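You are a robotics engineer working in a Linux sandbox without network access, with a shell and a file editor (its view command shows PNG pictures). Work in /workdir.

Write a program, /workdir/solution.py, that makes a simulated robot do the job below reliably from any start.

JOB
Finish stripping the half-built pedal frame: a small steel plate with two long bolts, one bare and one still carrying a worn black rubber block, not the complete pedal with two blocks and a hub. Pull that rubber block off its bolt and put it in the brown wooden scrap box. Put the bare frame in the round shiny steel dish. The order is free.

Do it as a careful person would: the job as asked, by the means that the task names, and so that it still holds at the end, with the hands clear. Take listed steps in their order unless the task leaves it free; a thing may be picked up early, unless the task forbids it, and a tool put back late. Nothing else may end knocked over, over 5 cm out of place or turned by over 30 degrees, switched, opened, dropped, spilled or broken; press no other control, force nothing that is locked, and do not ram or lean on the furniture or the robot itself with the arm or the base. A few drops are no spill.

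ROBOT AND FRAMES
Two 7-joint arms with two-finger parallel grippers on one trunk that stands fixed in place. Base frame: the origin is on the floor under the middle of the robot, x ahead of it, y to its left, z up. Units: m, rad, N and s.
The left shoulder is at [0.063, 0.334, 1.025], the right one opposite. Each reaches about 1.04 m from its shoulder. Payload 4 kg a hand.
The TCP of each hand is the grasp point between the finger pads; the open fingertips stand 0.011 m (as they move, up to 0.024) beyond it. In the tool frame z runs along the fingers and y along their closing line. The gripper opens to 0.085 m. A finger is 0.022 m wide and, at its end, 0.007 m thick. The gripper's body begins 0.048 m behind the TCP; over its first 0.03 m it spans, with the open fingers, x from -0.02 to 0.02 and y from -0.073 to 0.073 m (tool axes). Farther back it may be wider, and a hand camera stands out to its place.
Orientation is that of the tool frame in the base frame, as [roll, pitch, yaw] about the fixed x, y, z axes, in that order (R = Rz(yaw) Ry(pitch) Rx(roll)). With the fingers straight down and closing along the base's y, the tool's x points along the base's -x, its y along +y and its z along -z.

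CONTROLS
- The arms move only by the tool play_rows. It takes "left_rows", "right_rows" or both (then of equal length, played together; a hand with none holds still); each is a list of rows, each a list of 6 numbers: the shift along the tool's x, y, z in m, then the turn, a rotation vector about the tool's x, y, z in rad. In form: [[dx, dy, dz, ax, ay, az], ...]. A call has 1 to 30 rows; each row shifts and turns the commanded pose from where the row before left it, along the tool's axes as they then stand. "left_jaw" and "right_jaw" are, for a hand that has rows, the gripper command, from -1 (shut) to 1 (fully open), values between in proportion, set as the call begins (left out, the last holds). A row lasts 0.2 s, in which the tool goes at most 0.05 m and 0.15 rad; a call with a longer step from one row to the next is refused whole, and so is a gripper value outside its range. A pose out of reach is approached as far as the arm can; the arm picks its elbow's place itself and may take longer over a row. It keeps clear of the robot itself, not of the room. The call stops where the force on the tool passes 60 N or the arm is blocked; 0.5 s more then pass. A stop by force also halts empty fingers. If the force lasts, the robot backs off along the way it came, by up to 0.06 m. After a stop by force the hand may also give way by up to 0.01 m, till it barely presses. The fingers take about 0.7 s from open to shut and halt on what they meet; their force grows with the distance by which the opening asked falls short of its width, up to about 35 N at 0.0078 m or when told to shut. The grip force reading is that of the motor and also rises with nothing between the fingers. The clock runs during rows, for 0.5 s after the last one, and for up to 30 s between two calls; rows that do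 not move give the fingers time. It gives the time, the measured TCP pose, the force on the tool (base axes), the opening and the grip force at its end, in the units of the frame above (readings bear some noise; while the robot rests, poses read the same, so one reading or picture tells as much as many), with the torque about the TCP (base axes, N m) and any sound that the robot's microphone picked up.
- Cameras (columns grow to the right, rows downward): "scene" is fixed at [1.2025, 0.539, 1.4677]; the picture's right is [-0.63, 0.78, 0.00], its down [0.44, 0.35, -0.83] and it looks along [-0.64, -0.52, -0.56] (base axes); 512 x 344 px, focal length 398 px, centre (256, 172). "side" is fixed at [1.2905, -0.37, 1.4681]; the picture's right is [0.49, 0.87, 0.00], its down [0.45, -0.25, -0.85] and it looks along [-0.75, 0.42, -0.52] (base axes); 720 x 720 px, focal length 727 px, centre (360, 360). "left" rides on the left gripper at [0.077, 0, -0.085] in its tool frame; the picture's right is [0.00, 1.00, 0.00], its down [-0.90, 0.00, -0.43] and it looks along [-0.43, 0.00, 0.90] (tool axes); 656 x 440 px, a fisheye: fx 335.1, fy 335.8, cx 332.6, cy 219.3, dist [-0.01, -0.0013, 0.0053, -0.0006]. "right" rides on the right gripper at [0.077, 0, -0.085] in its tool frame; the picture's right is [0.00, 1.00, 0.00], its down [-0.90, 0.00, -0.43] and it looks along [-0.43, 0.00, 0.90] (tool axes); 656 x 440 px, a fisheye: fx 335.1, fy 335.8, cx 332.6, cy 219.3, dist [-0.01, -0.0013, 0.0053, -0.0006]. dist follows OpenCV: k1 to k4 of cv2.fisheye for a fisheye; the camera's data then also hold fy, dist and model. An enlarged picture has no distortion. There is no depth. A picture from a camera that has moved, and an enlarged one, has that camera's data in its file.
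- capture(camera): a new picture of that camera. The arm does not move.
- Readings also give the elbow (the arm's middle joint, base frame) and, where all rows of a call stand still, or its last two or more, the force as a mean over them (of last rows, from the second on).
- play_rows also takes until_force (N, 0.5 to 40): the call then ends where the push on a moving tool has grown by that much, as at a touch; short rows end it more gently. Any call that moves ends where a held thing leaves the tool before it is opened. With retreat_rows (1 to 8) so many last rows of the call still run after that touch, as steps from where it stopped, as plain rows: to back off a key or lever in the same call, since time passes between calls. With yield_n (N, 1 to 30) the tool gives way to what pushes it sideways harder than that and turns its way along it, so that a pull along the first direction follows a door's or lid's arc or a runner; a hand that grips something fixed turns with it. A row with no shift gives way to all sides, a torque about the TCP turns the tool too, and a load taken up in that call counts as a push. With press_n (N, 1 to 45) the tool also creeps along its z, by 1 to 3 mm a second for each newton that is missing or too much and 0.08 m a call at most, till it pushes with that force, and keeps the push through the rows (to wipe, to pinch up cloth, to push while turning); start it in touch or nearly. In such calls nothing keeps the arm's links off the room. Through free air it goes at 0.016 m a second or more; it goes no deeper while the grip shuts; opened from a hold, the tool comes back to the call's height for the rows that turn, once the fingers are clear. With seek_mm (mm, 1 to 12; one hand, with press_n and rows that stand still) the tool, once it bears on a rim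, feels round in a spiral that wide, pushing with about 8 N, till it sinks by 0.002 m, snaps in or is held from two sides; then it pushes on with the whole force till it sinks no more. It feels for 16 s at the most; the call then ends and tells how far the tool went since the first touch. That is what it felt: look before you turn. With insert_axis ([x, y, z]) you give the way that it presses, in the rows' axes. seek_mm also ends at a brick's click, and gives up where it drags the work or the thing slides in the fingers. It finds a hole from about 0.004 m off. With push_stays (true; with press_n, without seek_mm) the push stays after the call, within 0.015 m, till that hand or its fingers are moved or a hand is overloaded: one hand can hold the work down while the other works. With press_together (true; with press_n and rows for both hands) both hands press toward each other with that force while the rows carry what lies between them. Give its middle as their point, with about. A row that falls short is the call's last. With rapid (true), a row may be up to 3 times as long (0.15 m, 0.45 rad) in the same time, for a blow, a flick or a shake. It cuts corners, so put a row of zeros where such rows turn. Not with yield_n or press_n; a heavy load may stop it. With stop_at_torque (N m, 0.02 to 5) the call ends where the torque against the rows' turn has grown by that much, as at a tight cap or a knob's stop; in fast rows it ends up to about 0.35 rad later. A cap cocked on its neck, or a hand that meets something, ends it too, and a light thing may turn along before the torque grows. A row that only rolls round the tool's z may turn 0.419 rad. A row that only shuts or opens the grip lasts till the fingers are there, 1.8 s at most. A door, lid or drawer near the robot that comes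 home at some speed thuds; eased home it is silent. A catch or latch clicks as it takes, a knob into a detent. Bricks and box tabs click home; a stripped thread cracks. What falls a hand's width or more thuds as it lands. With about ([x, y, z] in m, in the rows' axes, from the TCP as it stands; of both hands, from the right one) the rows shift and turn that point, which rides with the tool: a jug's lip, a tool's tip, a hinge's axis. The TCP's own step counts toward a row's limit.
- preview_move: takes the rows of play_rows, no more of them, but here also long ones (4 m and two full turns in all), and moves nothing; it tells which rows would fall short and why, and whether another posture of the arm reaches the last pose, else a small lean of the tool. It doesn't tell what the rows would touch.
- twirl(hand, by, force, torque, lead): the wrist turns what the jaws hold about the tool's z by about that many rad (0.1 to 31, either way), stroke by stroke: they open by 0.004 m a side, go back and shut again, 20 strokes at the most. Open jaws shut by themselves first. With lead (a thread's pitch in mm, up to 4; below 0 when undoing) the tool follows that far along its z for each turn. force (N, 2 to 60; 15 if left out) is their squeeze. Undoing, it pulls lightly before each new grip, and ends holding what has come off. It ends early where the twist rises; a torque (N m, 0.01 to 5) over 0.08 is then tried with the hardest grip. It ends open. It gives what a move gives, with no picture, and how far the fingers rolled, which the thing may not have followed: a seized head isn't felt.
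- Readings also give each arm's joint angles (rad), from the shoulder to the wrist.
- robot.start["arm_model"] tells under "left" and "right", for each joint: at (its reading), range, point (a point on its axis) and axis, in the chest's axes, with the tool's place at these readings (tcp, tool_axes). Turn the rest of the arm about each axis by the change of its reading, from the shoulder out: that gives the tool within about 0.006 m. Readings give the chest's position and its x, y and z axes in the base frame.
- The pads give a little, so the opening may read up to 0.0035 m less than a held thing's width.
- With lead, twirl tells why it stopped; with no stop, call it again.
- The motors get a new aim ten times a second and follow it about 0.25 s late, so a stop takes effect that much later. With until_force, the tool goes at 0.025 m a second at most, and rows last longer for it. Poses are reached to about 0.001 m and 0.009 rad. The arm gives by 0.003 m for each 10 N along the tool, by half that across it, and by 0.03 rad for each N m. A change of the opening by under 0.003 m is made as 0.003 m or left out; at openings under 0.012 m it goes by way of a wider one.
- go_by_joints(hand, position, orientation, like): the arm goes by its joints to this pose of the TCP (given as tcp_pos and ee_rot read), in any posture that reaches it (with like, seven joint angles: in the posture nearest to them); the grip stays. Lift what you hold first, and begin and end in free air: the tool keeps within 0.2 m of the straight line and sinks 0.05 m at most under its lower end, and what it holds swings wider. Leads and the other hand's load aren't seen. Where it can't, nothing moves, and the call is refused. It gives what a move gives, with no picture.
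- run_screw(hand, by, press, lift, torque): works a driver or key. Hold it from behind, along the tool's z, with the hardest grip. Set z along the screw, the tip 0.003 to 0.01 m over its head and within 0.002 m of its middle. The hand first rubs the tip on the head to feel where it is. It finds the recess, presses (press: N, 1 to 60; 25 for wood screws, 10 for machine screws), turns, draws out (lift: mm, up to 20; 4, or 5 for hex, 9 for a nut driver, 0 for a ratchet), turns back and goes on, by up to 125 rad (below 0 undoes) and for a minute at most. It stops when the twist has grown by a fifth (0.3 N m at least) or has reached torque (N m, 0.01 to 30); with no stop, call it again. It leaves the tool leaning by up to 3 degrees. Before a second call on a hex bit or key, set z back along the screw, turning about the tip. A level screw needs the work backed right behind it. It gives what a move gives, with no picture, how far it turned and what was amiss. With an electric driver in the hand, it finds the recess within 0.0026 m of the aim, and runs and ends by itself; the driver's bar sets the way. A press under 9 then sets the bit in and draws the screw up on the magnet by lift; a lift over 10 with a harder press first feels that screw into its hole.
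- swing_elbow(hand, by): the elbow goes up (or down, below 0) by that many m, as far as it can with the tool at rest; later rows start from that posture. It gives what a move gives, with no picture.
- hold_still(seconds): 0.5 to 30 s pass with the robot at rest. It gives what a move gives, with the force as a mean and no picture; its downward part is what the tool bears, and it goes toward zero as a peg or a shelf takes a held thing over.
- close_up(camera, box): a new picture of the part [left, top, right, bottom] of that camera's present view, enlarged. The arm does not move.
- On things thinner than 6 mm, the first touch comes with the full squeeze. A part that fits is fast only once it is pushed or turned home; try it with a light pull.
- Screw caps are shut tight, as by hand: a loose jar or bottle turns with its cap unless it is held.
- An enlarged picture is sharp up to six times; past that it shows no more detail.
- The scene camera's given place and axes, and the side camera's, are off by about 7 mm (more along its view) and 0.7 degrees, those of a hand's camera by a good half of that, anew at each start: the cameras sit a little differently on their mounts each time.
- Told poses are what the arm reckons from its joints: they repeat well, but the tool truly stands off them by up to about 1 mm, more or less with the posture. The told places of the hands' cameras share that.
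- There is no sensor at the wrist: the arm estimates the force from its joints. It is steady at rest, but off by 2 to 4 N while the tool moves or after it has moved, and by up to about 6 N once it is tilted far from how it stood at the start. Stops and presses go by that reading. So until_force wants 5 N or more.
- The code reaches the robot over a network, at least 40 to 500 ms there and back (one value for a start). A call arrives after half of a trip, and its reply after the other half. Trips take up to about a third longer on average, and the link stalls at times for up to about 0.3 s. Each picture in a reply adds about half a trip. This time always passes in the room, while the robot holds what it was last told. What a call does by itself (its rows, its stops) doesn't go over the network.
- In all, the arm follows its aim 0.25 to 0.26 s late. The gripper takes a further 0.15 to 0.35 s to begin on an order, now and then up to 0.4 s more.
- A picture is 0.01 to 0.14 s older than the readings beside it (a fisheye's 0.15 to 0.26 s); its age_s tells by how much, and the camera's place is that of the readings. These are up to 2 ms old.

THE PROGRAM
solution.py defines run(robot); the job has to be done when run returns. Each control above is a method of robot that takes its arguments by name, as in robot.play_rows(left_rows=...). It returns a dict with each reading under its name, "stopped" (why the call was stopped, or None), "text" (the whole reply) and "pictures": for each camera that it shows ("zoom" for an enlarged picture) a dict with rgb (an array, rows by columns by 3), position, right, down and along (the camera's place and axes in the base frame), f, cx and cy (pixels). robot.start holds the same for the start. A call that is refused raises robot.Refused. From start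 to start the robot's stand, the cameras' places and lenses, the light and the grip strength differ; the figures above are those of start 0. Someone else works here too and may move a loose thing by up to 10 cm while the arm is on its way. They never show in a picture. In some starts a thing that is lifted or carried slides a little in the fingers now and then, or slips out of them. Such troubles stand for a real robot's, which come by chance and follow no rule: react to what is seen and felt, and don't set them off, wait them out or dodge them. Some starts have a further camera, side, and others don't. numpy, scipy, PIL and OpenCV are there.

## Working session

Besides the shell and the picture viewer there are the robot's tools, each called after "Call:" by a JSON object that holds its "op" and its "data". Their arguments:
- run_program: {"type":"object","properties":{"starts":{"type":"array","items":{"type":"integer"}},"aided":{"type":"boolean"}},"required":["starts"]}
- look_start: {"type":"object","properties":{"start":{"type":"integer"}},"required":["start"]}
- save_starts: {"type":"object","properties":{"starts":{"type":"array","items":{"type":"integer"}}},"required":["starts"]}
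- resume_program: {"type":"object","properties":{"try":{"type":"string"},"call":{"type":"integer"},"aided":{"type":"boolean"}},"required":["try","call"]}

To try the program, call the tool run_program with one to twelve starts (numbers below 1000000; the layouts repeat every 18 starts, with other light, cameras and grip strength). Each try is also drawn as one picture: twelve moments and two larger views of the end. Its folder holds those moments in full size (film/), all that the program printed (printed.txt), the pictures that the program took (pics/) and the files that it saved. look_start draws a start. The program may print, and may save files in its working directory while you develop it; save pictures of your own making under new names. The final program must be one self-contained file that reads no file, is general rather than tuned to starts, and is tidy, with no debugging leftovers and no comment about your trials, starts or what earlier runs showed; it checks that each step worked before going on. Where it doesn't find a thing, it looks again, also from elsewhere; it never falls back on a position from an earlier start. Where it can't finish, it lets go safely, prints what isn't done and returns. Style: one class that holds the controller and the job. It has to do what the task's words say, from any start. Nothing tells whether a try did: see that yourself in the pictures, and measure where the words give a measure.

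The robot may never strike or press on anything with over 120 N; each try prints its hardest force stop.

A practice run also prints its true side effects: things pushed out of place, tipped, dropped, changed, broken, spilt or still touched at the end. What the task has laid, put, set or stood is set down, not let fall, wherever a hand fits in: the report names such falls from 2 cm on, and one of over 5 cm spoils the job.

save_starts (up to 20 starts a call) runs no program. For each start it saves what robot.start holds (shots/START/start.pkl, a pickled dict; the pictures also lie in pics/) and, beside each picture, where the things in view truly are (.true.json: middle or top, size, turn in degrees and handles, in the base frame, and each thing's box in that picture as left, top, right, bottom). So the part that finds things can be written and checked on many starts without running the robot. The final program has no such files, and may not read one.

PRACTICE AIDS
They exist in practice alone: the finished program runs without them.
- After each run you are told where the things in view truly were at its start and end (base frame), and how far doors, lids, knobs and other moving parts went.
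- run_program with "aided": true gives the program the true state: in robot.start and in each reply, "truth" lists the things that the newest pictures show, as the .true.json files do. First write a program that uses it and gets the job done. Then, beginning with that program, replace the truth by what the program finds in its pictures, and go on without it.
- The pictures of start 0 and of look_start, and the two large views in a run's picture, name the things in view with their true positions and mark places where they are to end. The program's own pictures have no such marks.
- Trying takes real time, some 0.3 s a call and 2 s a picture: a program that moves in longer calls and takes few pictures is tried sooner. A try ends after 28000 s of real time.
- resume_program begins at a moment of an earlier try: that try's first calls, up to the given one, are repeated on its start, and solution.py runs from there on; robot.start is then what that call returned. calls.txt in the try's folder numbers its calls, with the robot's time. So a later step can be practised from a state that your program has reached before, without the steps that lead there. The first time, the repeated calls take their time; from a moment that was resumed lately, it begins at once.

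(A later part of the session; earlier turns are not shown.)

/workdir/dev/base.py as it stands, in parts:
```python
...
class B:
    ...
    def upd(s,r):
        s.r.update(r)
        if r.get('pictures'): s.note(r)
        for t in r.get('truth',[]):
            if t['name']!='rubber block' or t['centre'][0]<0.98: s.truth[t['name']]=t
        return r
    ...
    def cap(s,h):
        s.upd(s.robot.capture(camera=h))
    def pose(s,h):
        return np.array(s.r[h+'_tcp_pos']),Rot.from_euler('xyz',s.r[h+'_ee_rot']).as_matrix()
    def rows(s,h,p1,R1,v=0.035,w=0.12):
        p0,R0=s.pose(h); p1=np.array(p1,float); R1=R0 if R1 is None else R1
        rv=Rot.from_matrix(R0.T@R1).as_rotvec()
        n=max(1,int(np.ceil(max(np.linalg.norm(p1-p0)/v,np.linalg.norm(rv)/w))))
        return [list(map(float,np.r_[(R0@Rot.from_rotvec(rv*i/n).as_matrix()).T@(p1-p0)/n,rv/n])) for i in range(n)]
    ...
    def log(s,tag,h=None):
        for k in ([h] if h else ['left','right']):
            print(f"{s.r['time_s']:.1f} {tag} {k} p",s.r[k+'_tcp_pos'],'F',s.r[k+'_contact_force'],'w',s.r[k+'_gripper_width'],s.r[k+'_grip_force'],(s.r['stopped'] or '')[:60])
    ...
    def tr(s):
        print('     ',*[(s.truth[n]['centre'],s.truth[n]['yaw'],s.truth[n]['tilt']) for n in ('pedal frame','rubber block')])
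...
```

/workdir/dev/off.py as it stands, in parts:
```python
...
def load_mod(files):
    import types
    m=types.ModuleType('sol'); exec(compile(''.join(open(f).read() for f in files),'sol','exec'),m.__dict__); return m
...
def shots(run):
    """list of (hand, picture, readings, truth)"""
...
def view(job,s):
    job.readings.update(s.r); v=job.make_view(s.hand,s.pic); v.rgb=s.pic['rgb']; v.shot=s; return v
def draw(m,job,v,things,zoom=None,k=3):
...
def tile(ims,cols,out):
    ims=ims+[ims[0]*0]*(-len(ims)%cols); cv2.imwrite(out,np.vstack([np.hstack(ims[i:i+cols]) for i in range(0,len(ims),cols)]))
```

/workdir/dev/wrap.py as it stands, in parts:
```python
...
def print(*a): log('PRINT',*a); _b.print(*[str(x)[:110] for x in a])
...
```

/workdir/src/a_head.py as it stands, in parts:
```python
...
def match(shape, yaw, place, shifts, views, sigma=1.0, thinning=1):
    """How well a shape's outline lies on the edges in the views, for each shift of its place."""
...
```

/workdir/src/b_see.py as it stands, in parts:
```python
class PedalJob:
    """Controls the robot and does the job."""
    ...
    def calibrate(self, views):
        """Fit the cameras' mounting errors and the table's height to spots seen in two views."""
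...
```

```bash
cd /workdir && cut -c1-215 runs/015_start9/log.txt
```

```text
19 29s get_bearings -> None 0.8003 <box [ 0.6809 -0.3001  0.8003] 90 s=0.88> <dish [0.6699 0.2994 0.8003] 0 s=0.98> <loaded frame [0.6657 0.0506 0.8003] 90 s=0.78>
28 72s inspect right -> <loaded frame [0.6654 0.0498 0.8003] 90 s=0.91> pedal[0.665, 0.05, 0.803] -90/0 rubbe[0.665, 0.073, 0.845] -90/0
28 72s plan_strip -> (np.float64(0.7853981633974483), np.float64(0.0)) 
35 83s approach right block -> None <loaded frame [0.6652 0.0496 0.8003] 90 s=0.91>pedal[0.665, 0.05, 0.803] -90/0 rubbe[0.665, 0.073, 0.845] -90/0
36 85s grip right bolt -> None w=0.0044 F=33.3
43 94s approach left block -> None <loaded frame [0.6673 0.0495 0.8003] 94 s=0.59>pedal[0.665, 0.049, 0.803] -89/0 rubbe[0.665, 0.072, 0.845] -89/0
44 97s grip left block -> None w=0.0256 F=36.7
49 pull_block_off RAISED the left hand did not get to where it was sent
PRINT Setback: the left hand did not get to where it was sent
56 122s touch_down right -> None [0.6601 0.0215 0.83  ] F=[1.2, 0.3, -1.0]
70 143s inspect right -> <loaded frame [0.6345 0.0467 0.8003] -145 s=0.68> pedal[0.653, 0.036, 0.803] -90/0 rubbe[0.759, 0.129, 0.812] -120/90
70 plan_strip RAISED the hands cannot both get at the frame
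PRINT Setback: the hands cannot both get at the frame
80 156s inspect right -> <lying block [0.7526 0.118  0.8003] 151 s=0.79> pedal[0.653, 0.036, 0.803] -90/0 rubbe[0.759, 0.129, 0.812] -120/90
80 156s plan_pick block box -> ('right', np.float64(3.490658503988659), np.float64(0.837758 
86 approach RAISED the lying block is not where it was
PRINT Setback: the lying block is not where it was
97 181s inspect right -> <lying block [0.7589 0.1289 0.8003] 151 s=0.81> pedal[0.653, 0.036, 0.803] -90/0 rubbe[0.759, 0.129, 0.812] -120/90
97 181s plan_pick block box -> ('right', np.float64(3.490658503988659), np.float64(0.837758 
105 194s approach right block -> None <lying block [0.7582 0.1289 0.8003] 152 s=0.71>pedal[0.653, 0.036, 0.803] -90/0 rubbe[0.759, 0.129, 0.812] -120/90
109 202s touch_down right -> None [0.7468 0.1309 0.8236] F=[1.2, -1.7, -1.7]
111 205s grip right block -> None w=0.02 F=36.9
114 212s container_stands right box -> True <box [ 0.6807 -0.3001  0.8003] 90 s=0.78>pedal[0.653, 0.036, 0.803] -90/0 rubbe[0.697, -0.256, 0.969] -15/90
122 232s touch_down right -> None [ 0.6929 -0.2679  0.8764] F=[1.6, 0.9, 2.2]
126 236s container_stands right box -> True <box [ 0.6812 -0.2997  0.8003] 90 s=0.82>pedal[0.653, 0.036, 0.803] -90/0 rubbe[0.71, -0.256, 0.836] 4/98
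149 305s inspect left -> <upright frame [0.6518 0.0365 0.8003] 90 s=0.85> pedal[0.653, 0.036, 0.803] -90/0 rubbe[0.71, -0.256, 0.836] 4/98
149 305s find_anywhere left -> <upright frame [0.6518 0.0365 0.8003] 90 s=0.85> 
149 305s plan_pick frame dish -> ('left', np.float64(3.141592653589793), np.float64(0.7330382 
157 317s approach left frame -> None <upright frame [0.6524 0.0363 0.8003] 90 s=0.81>pedal[0.653, 0.036, 0.803] -90/0 rubbe[0.71, -0.256, 0.836] 4/98
161 324s touch_down left -> None [0.6523 0.0445 0.8241] F=[4.2, -2.7, -1.6]
162 325s grip left plate edges -> None w=0.0244 F=36.8
165 329s container_stands left dish -> True <dish [0.6712 0.3009 0.8003] 0 s=0.60>pedal[0.67, 0.3, 0.867] -90/0 rubbe[0.71, -0.256, 0.836] 4/98
173 343s touch_down left -> None [0.6694 0.3076 0.8388] F=[1.9, -1.0, -1.5]
185 360s frame_is_in_dish -> True pedal[0.67, 0.299, 0.817] -90/0 rubbe[0.71, -0.256, 0.836] 4/98
PRINT Done: the block is in the scrap box and the frame is in the dish.
```

View /workdir/runs/015_start9/film.png

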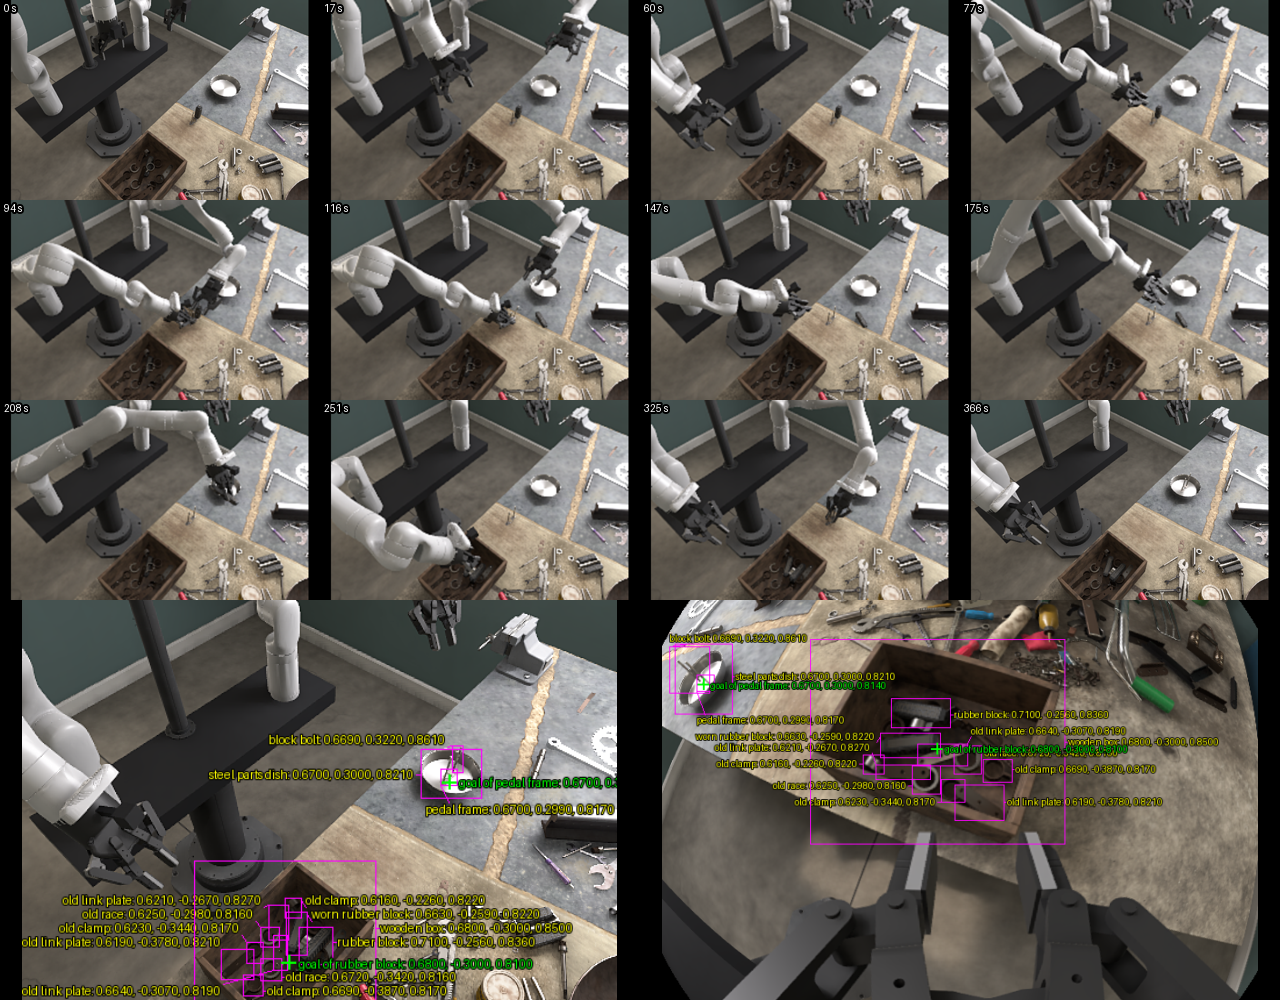

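```bash
cd /workdir && cat >> dev/off.py <<'E'
def calibrated(m,run):
    import pickle,os
    S=shots(run); job=m.PedalJob(NS(start={})); job.table=0.8
    V=[view(job,x) for x in S[:10]]
    job.calibrate(V); job.calibrate(V); job.first_views=V[4:10]
    return job,S
def idx(S,*nums): return [i for n in nums for i,x in enumerate(S) if int(x.f.split('/')[-1][:3])==n]
E
cat > dev/t7.py <<'E'
from off import *
m=load_mod(['src/a_head.py','src/b_see.py','src/c_job.py'])
job,S=calibrated(m,'runs/015_start9')
print([x.f.split('/')[-1][:-4] for x in S[10:24]])
T=lambda n,x,y,a: NS(name=n,place=np.array([x,y,job.table]),yaw=np.radians(a))
ims=[]
for ii,t in (((15,16),T('loaded frame',0.6345,0.0467,-145)),((17,18),T('lying block',0.7526,0.118,151))):
    for i in ii:
        v=view(job,S[i]); ims.append(draw(m,job,v,[t],200,2)); print(S[i].f,m.match(job.shapes[t.name],t.yaw,t.place,np.zeros((1,3)),[v]))
tile(ims,4,'/tmp/m1.png')
E
python dev/t7.py; grep -h -A1 'touch_down right' runs/015_start1[01]/log.txt | cut -c1-120 | head -8; grep -h 'inspect left' runs/015_start1[01]/log.txt | cut -c1-200
```

```text
['030_right', '036_right', '042_right', '047_right', '052_left', '082_right', '088_right', '094_right', '100_right', '107_right', '114_right', '119_right', '126_right', '139_right']
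runs/015_start9/pics/082_right.png [0.7117]
runs/015_start9/pics/088_right.png [0.6559]
runs/015_start9/pics/094_right.png [0.6976]
runs/015_start9/pics/100_right.png [0.8733]
53 120s touch_down right -> None [0.7112 0.0218 0.8285] F=[2.3, 0.2, 0.5]
65 142s grip right block -> None w=0.0252 F=29.9
--
80 177s touch_down right -> None [ 0.7287 -0.315   0.8647] F=[2.5, -1.3, 0.2]
84 183s container_stands right box -> True <box [ 0.7306 -0.3009  0.8004] 90 s=0.99>pedal[0.715, 0.049, 0.803] -91/0 rub
--
53 124s touch_down right -> None [0.6613 0.0208 0.8291] F=[-1.4, 1.9, 0.4]
65 148s grip right block -> None w=0.0248 F=41.9
93 198s inspect left -> <upright frame [0.7152 0.047  0.8004] 89 s=0.86> pedal[0.715, 0.049, 0.803] -91/0 rubbe[0.724, -0.309, 0.85] -128/62
92 208s inspect left -> <upright frame [0.6658 0.0475 0.8006] 91 s=0.85> pedal[0.666, 0.049, 0.803] -89/0 rubbe[0.675, -0.309, 0.85] -127/61
```

View /tmp/m1.png

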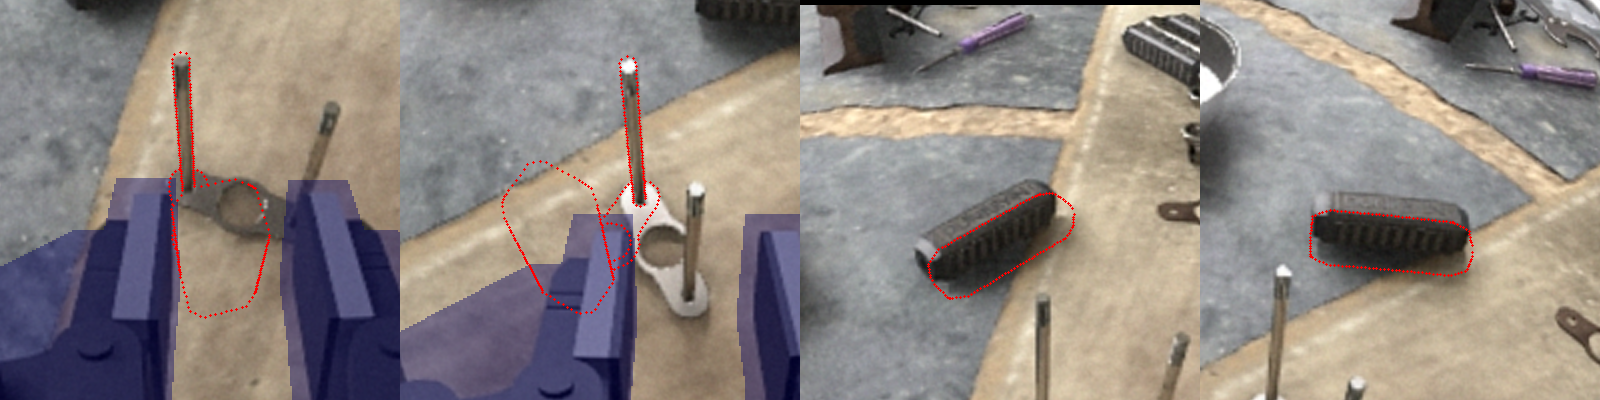

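```bash
cd /workdir && cat > dev/e7.py <<'E'
def run(robot):
    b=B(robot); g,R=b.pose('left'); b.log('start')
    def st(t):
        p,Q=b.pose('left'); print(t,(p-g)*1000,np.degrees(Rot.from_matrix(R.T@Q).as_rotvec()),b.r['left_contact_force'],b.r['left_wrist_torque'],b.r['left_gripper_width'],'| R',b.r['right_tcp_pos'],b.r['right_contact_force'],b.r['stopped'])
    b.upd(robot.play_rows(left_rows=b.rows('left',g+[0,0,0.045],R,v=0.003))); st('45')
    b.cap('left'); b.tr()
    b.upd(robot.play_rows(left_rows=b.rows('left',g+[0,0,0.127],R,v=0.01))); st('127')
    b.cap('left'); b.tr()
E
cat dev/base.py dev/e7.py > solution.py
```

```text
(no output)
```

Call:
{"op": "resume_program", "data": {"try": "015_start9", "call": 44, "aided": true}}

```text
start 9: the program ran to its end; ended at 104 s after 4 calls; force stops 0; side effects: pedal frame is still touched; pedal block is still touched; picture: runs/016_start9/film.png
truly, at the start (base frame, m): rubber block middle [0.665, 0.073, 0.845], turned -90.0 degrees; wooden box top [0.68, -0.3, 0.81], turned -90.0 degrees; pedal frame middle [0.665, 0.05, 0.803], turned -90.0 degrees; parts dish top [0.67, 0.3, 0.814], turned -90.0 degrees; steel parts dish middle [0.67, 0.3, 0.821], turned -90.0 degrees; old clamp middle [0.616, -0.226, 0.822], turned -100.0 degrees; old link plate middle [0.621, -0.267, 0.827], turned -70.0 degrees
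truly, at the end (base frame, m): block bolt middle [0.66, 0.064, 0.847], turned -94.0 degrees; rubber block middle [0.665, 0.072, 1.0], turned -87.0 degrees; wooden box top [0.68, -0.3, 0.81], turned -90.0 degrees; pedal frame middle [0.654, 0.036, 0.807], turned -94.0 degrees; parts dish top [0.67, 0.3, 0.814], turned -90.0 degrees; pedal end plate middle [0.83, 0.02, 0.801], turned -70.0 degrees; centre punch middle [0.83, -0.081, 0.804], turned -108.0 degrees; pedal barrel middle [0.896, 0.01, 0.808], turned 30.0 degrees; bearing cup middle [0.901, 0.043, 0.806], turned -90.0 degrees; old race middle [0.68, -0.222, 0.816], turned -94.0 degrees; old clamp middle [0.616, -0.226, 0.822], turned -100.0 degrees; old link plate middle [0.73, -0.225, 0.811], turned -86.0 degrees; open spanner middle [0.88, -0.128, 0.804], turned -113.0 degrees; keyed washer middle [0.926, -0.03, 0.801], turned -90.0 degrees; keyed washer middle [0.934, -0.01, 0.801], turned -90.0 degrees; steel parts dish middle [0.67, 0.3, 0.821], turned -90.0 degrees
```

```bash
cd /workdir && cat runs/016_start9/log.txt; sed -n 44,52p runs/015_start9/calls.txt | tr '\n' ';'
```

```text
96.6 start left p [0.6644, 0.0792, 0.8661] F [-0.7, -0.3, -1.9] w 0.0256 37.1 
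96.6 start right p [0.6613, 0.0209, 0.8328] F [3.3, 0.0, 0.7] w 0.0044 33.7 
45 [-1.2  2.2 18.2] [ 0.2101 -1.69   -1.1351] [4.0, 0.4, -22.9] [0.36, -0.45, -0.05] 0.0252 | R [0.6608, 0.0238, 0.8441] [-2.2, -1.3, 16.8] None
      ([0.664, 0.053, 0.82], -86.0, 2) ([0.663, 0.074, 0.863], -86.0, 2)
127 [ -0.3   0.1 155.5] [0.081  1.6213 1.1166] [1.1, -1.8, -2.9] [0.0, -0.04, -0.23] 0.0252 | R [0.6605, 0.0216, 0.832] [0.8, 0.4, -0.9] None
      ([0.654, 0.036, 0.807], -94.0, 9) ([0.665, 0.072, 1.0], -87.0, 2)
44 96.6 s play_rows;45 100.5 s play_rows;46 103.4 s play_rows;47 109.3 s play_rows;48 110.5 s hold_still;49 111.8 s play_rows;50 113.9 s play_rows;51 116.0 s play_rows;52 117.2 s hold_still;
```

```bash
cd /workdir && ls && ls src dev && wc -l src/*.py && cat dev/build.sh && cat src/a_head.py
```

```text
__pycache__
dev
pics
runs
shots
show.py
solution.py
src
start0
dev:
base.py
build.sh
e1.py
e2.py
e3.py
e4.py
e5.py
e6.py
e7.py
grid.py
mont.py
off.py
t1.py
t2.py
t3.py
t4.py
t5.py
t6.py
t7.py
wrap.py

src:
a_head.py
b_see.py
c_job.py
  278 src/a_head.py
  344 src/b_see.py
  336 src/c_job.py
  958 total
#!/bin/sh
cd /workdir; cat src/a_head.py src/b_see.py src/c_job.py "$@" > solution.py; python -m py_compile solution.py
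"""Strip the half-built pedal frame: rubber block into the scrap box, bare frame into the dish.

The right hand holds the frame down by its bare bolt while the left hand pulls the block off.
The block is handed to the right hand, which lays it in the box; the left hand then takes the
frame by its plate and stands it in the dish. Everything is found with the two hand cameras, by
fitting the outlines of the things to the edges in the pictures.
"""
from itertools import combinations, product
from types import SimpleNamespace

import cv2
import numpy as np
from scipy.ndimage import maximum_filter
from scipy.optimize import least_squares
from scipy.spatial.transform import Rotation

rad = np.radians
UP = np.array([0.0, 0.0, 1.0])
SIDE = {"left": 1, "right": -1}
OTHER = {"left": "right", "right": "left"}

# The robot (m). Places are those of the left side; the right side mirrors them.
FULL_OPENING = 0.085
PAD_HALF = 0.011
SHOULDER = np.array([0.063, 0.334, 1.025])
WRIST_BACK, WRIST_REACH = 0.31, 0.725
CAMERA_PLACE, CAMERA_AXIS = np.array([0.077, 0, -0.085]), np.array([-0.43, 0, 0.9])

# Poses of the left hand: x, y, height over the table (m), azimuth and pitch (degrees).
SURVEY_POSES = [(0.56, 0.17, 0.33, 0, 55), (0.62, 0.3, 0.3, -35, 45), (0.68, 0.3, 0.25, -80, 25)]
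PARK_POSE = (0.52, 0.4, 0.3, -20, 50)
TRAVEL_HEIGHT = 0.19
VIEW_PITCH = rad(55)
WORKSPACE_MIDDLE, WORKSPACE_HALF = (0.73, 0.0), (0.27, 0.56)

# The things (m).
BOLT_OFFSET, BOLT_RADIUS, BOLT_TOP = 0.023, 0.0025, 0.094
PLATE_HEIGHT, PLATE_WIDTH = 0.003, 0.024
BLOCK_DEPTH, BLOCK_WIDTH, BLOCK_LENGTH = 0.022, 0.025, 0.082
BOX_HALF, BOX_WALL, BOX_HEIGHT, BOX_FLOOR = np.array([0.13, 0.1]), 0.01, 0.1, 0.01
DISH_RADIUS, DISH_HEIGHT, DISH_FLOOR_RADIUS, DISH_FLOOR = 0.0745, 0.041, 0.063, 0.014

# The looks of the block and of the bare frame, and the score from which an outline counts as seen.
BLOCKS = ("loaded frame", "lying block", "upright block")
FRAMES = ("upright frame", "leaning frame", "lying frame")
GOOD_FIT = {"box": 0.6, "dish": 0.6, "loaded frame": 0.66, "lying block": 0.6, "upright block": 0.6,
            "upright frame": 0.48, "leaning frame": 0.48, "lying frame": 0.45}

# Openings between which the shut fingers have hold of something.
GRIP_WIDTHS = {"bolt": (0.003, 0.007), "block": (0.018, 0.031),
               "plate edges": (0.013, 0.028), "plate faces": (0.0008, 0.007)}
MAX_SETBACKS = 10


class Setback(Exception):
    """A step did not work."""


def turn(vector):
    """Rotation matrix of a rotation vector."""
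    return Rotation.from_rotvec(vector).as_matrix()


def heading(angle):
    """Level unit vector with this azimuth."""
    return np.array([np.cos(angle), np.sin(angle), 0.0])


def wrap(angle):
    return (angle + np.pi) % (2 * np.pi) - np.pi


def aim(azimuth, pitch):
    """Tool axes that point along an azimuth, pitched down, with the camera on top."""
    z = np.cos(pitch) * heading(azimuth) - np.sin(pitch) * UP
    y = heading(azimuth - np.pi / 2)
    return np.column_stack([np.cross(y, z), y, z])


def azimuth_of(axes):
    return np.arctan2(axes[0, 1], -axes[1, 1])


def lattice(*ranges, count=2):
    """Evenly spaced points that fill a cuboid."""
    return np.array(list(product(*(np.linspace(*r, count) for r in ranges))))


def circle(radius, z, x=0.0, count=48):
    return np.array([radius * heading(a) + [x, 0, z] for a in np.arange(count) * 2 * np.pi / count])


def fingertip(opening):
    """How far the fingertips stand beyond the TCP."""
    return 0.024 - 0.013 * (max(opening, 0) / FULL_OPENING) ** 1.5


def corner_pose(corner, axes, opening):
    """The tool's pose that puts the lower corner of the fingertips at a point."""
    return corner - axes @ [-PAD_HALF, 0, fingertip(opening)], axes


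def hand_parts(opening):
    """The hand as convex clouds of points in the tool frame: six finger parts, palm, the rest."""
    tip, gap = fingertip(opening), opening / 2
    finger = [lattice((-PAD_HALF, PAD_HALF), (gap, gap + 0.008), (tip - 0.038, tip), count=3)]
    joints = [lattice((-0.012, 0.012), (gap, gap + 0.013), (tip - 0.02, tip - 0.018)),
              lattice((-0.016, 0.016), (gap, gap + 0.031), (tip - 0.058, tip - 0.045)),
              lattice((-0.02, 0.02), (0.01, 0.068), (-0.092, -0.073))]
    finger += [np.linspace(a, b, 4).reshape(-1, 3) for a, b in zip(joints, joints[1:])]
    body = [((-0.02, 0.02), (-0.04, 0.04), (-0.085, -0.052)),
            ((-0.038, 0.038), (-0.04, 0.04), (-0.2, -0.085)),
            ((-0.054, -0.037), (-0.016, 0.016), (-0.124, -0.087)),
            ((0.038, 0.099), (-0.015, 0.015), (-0.12, -0.086)),
            ((0.035, 0.078), (-0.045, 0.045), (-0.169, -0.142)),
            ((-0.045, 0.045), (-0.045, 0.045), (-0.35, -0.2))]
    return [p * [1, s, 1] for p in finger for s in (1, -1)] + [lattice(*b, count=5) for b in body]


def make_shape(wires=(), solids=(), rubber=(), tilt=(0, 0, 0), spacing=0.004, period=2 * np.pi):
    """A thing's model in an attitude in which it rests, with its origin on the surface below it.

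    Wires are closed edges, solids are convex, and rubber is a solid that looks dark. The anchor
    is the point by which the thing is taken; the period is the turn after which it looks the same.
    """
    anchor = np.zeros(3)
    parts = [p @ turn(tilt).T for p in (*wires, *solids, *rubber)]
    if np.any(tilt):
        low, high = np.vstack(parts).min(axis=0), np.vstack(parts).max(axis=0)
        shift = np.r_[(low + high)[:2] / 2, low[2]]
        parts, anchor = [p - shift for p in parts], turn(tilt) @ (PLATE_HEIGHT * UP if wires else anchor) - shift
    cloud = [np.linspace(p, np.roll(p, 1 if i < len(wires) else 8, axis=0), 2 + 120 // len(p))
             for i, p in enumerate(parts)]
    return SimpleNamespace(wires=parts[:len(wires)], solids=parts[len(wires):], anchor=anchor,
                           dark=[0] * len(solids) + [1] * len(rubber), spacing=spacing, period=period,
                           cloud=np.vstack([c.reshape(-1, 3) for c in cloud]))


def make_shapes():
    """Models of all that the job handles. The frame's x axis runs towards the block's bolt."""
    edge = [(0, 12), (4.5, 11.1), (9, 8), (24, 8), (28, 6.9), (30.9, 4), (32, 0)]
    quarter = np.array([[x / 1000, y / 1000, PLATE_HEIGHT] for x, y in edge])
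    half = np.vstack([quarter[:-1], quarter[:0:-1] * [1, -1, 1]])
    plate = [np.vstack([half, half * [-1, -1, 1]]), circle(0.0085, PLATE_HEIGHT, count=16)]
    bolts = [np.vstack([circle(BOLT_RADIUS, z, x, 8) for z in (0, BOLT_TOP)])
             for x in (-BOLT_OFFSET, BOLT_OFFSET)]
    section = np.array([[x * s, y * t, 0] for x, y in ((0.5, 0.33), (0.33, 0.5))
                        for s in (1, -1) for t in (1, -1)]) * [BLOCK_DEPTH, BLOCK_WIDTH, 0]
    block = np.vstack([section * scale + s * (BLOCK_LENGTH / 2 - inset) * UP
                       for scale, inset in ((0.75, 0), (1, 0.008)) for s in (1, -1)])
    seated = block + [BOLT_OFFSET, 0, PLATE_HEIGHT + 0.001 + BLOCK_LENGTH / 2]
    corners = np.array([[1, 1], [-1, 1], [-1, -1], [1, -1]])
    box = [np.c_[corners * (BOX_HALF - inset), [BOX_HEIGHT] * 4] for inset in (0, BOX_WALL)]
    dish = [circle(DISH_RADIUS, DISH_HEIGHT), circle(DISH_FLOOR_RADIUS, DISH_FLOOR)]
    return {
        "box": make_shape(box, spacing=0.02, period=np.pi),
        "dish": make_shape(dish, spacing=0.008, period=0),
        "loaded frame": make_shape(plate, bolts, [seated]),
        "upright block": make_shape(rubber=[block + BLOCK_LENGTH / 2 * UP], period=np.pi / 2),
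        "lying block": make_shape(rubber=[block], tilt=(0, np.pi / 2, 0), period=np.pi),
        "upright frame": make_shape(plate, bolts, period=np.pi),
        "leaning frame": make_shape(plate, bolts, tilt=(rad(15), 0, 0)),
        "lying frame": make_shape(plate, bolts, tilt=(rad(96), 0, 0)),
    }


def project(view, points):
    """Pixel positions of points in a fisheye picture."""
    local = (np.asarray(points, np.float32) - np.float32(view.origin)) @ np.float32(view.axes)
    radius = np.hypot(local[..., 0], local[..., 1]) + 1e-9
    angle = np.minimum(np.arctan2(radius, local[..., 2]), 1.6)
    square = angle * angle
    k1, k2, k3, k4 = view.distortion
    scale = angle * (1 + square * (k1 + square * (k2 + square * (k3 + square * k4)))) / radius
    return local[..., :2] * scale[..., None] * view.focus + view.centre


def sample(image, pixels):
    """Values of an image at an array (rows, columns, 2) of pixel positions; zero outside it."""
    return cv2.remap(image, np.float32(pixels), None, cv2.INTER_LINEAR)


def blur(image, sigma):
    return cv2.GaussianBlur(image, (0, 0), sigma)


def mount(view, error):
    """Place a view's camera: its told pose plus the mounting error (a shift and a turn)."""
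    view.origin = view.told_origin + view.told_axes @ error[:3]
    view.axes = view.told_axes @ turn(error[3:])


def top_view(view, height, step):
    """A level plane ahead of the robot as a view shows it: texture, where it is valid, points."""
    x, y = np.meshgrid(np.arange(0.4, 1.15, step), np.arange(-0.65, 0.65, step))
    points = np.float32(np.dstack([x, y, np.full_like(x, height)]))
    pixels = project(view, points)
    texture = sample(blur(view.log_rgb.mean(axis=2), step / 0.003), pixels)
    texture = blur(texture, 1) - blur(texture, 6)
    texture /= np.sqrt(blur(texture ** 2, 8) + 1e-4)
    near = np.linalg.norm(points - view.origin, axis=2) < 2 * (view.origin[2] - height)
    valid = cv2.erode(np.uint8(near & (sample(view.clear, pixels) > 0.99)), np.ones((9, 9), np.uint8))
    return SimpleNamespace(view=view, texture=texture, valid=valid, points=points)


def shared_spots(first, second):
    """Spots that two top views both show: for each view, the rays to them in its camera's axes."""
    a, b = (np.uint8(np.clip(128 + 45 * top.texture, 0, 255)) for top in (first, second))
    here = cv2.goodFeaturesToTrack(a, 250, 0.01, 14, mask=first.valid & second.valid, blockSize=15)
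    if here is None:
        return None
    there = cv2.calcOpticalFlowPyrLK(a, b, here, None, winSize=(25, 25), maxLevel=2)[0]
    likeness = [cv2.matchTemplate(cv2.getRectSubPix(a, (25, 25), p), cv2.getRectSubPix(b, (25, 25), q),
                                  cv2.TM_CCOEFF_NORMED)[0, 0] for p, q in zip(here[:, 0], there[:, 0])]
    good = (np.array(likeness) > 0.7) & (sample(second.valid, there)[:, 0] > 0)
    if not good.any():
        return None
    return [(top.view, (sample(top.points, spots[good])[:, 0] - top.view.origin) @ top.view.axes)
            for top, spots in ((first, here), (second, there))]


def edge_map(view, sigma):
    """Per pixel, scaled by the local contrast: the edge's direction (doubled) and its slope."""
    if sigma not in view.edges:
        smooth = blur(view.log_rgb, 1.0)
        gx, gy = (cv2.Sobel(smooth, -1, *order, scale=1 / 8) for order in ((1, 0), (0, 1)))
        spread = np.sqrt(max(sigma ** 2 - 1, 0.1))
        xx, xy, yy = (blur(a.mean(axis=2), spread) for a in (gx * gx, gx * gy, gy * gy))
        energy = 0.5 * (xx + yy + blur(xx + yy, 2.5 * sigma)) + 0.012 ** 2
        slopes = [blur(g.mean(axis=2), spread) / np.sqrt(energy) for g in (gx, gy)]
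        view.edges[sigma] = np.dstack([(xx - yy) / energy, 2 * xy / energy, *slopes]) * view.clear[..., None]
    return view.edges[sigma]


def outline(shape, yaw, place, view, thinning=1):
    """Points along the outline that a shape shows in a view, with weights for the edge map."""
    axes = turn(yaw * UP)
    ahead = (place - view.origin) / np.linalg.norm(place - view.origin)
    across = np.cross(view.axes[:, 1], ahead)
    plane = np.column_stack([across, np.cross(ahead, across)])

    def flatten(points):
        return (points - view.origin) @ plane / ((points - view.origin) @ ahead)[:, None]

    solids = [solid @ axes.T + place for solid in shape.solids]
    hulls = [s[cv2.convexHull(np.float32(flatten(s)), returnPoints=False)[:, 0]] for s in solids]
    loops = hulls + [wire @ axes.T + place for wire in shape.wires]
    sides = np.vstack([np.roll(loop, -1, axis=0) - loop for loop in loops])
    lengths = np.linalg.norm(sides, axis=1) + 1e-9
    ends = np.cumsum(lengths)
    marks = np.arange(shape.spacing / 2, ends[-1], shape.spacing * thinning)
    index = np.searchsorted(ends, marks)
    along = sides[index] / lengths[index, None]
    points = np.vstack(loops)[index] + sides[index] - along * (ends[index] - marks)[:, None]
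    owners = np.repeat(np.arange(len(loops)), [len(loop) for loop in loops])[index]
    shown = np.ones(len(points), bool)
    for number, hull in enumerate(map(flatten, hulls)):
        side, offset = np.roll(hull, -1, axis=0) - hull, flatten(points)[:, None] - hull
        covered = (side[:, 0] * offset[..., 1] > side[:, 1] * offset[..., 0]).all(axis=1)
        shown &= ~covered | (owners == number)
    tangent = project(view, points + 0.002 * along) - project(view, points)
    normal = np.arctan2(-tangent[:, 0], tangent[:, 1])
    signed = 0.5 * np.array(shape.dark + [0] * len(shape.wires))[owners]
    weights = np.column_stack([np.cos(2 * normal) * (1 - signed), np.sin(2 * normal) * (1 - signed),
                               np.cos(normal) * signed, np.sin(normal) * signed])
    return np.float32(points[shown]), np.float32(weights[shown])


def match(shape, yaw, place, shifts, views, sigma=1.0, thinning=1):
    """How well a shape's outline lies on the edges in the views, for each shift of its place."""
    total, seen, count = 0.0, 0.0, 0
    for view in views:
        points, weights = outline(shape, yaw, place, view, thinning)
        pixels = project(view, points + np.float32(shifts)[:, None])
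        total += sample(edge_map(view, sigma), pixels).reshape(len(shifts), -1) @ weights.ravel()
        seen += sample(view.clear, pixels).sum(axis=1)
        count += len(points)
    return total / np.maximum(seen, 0.65 * count)
```

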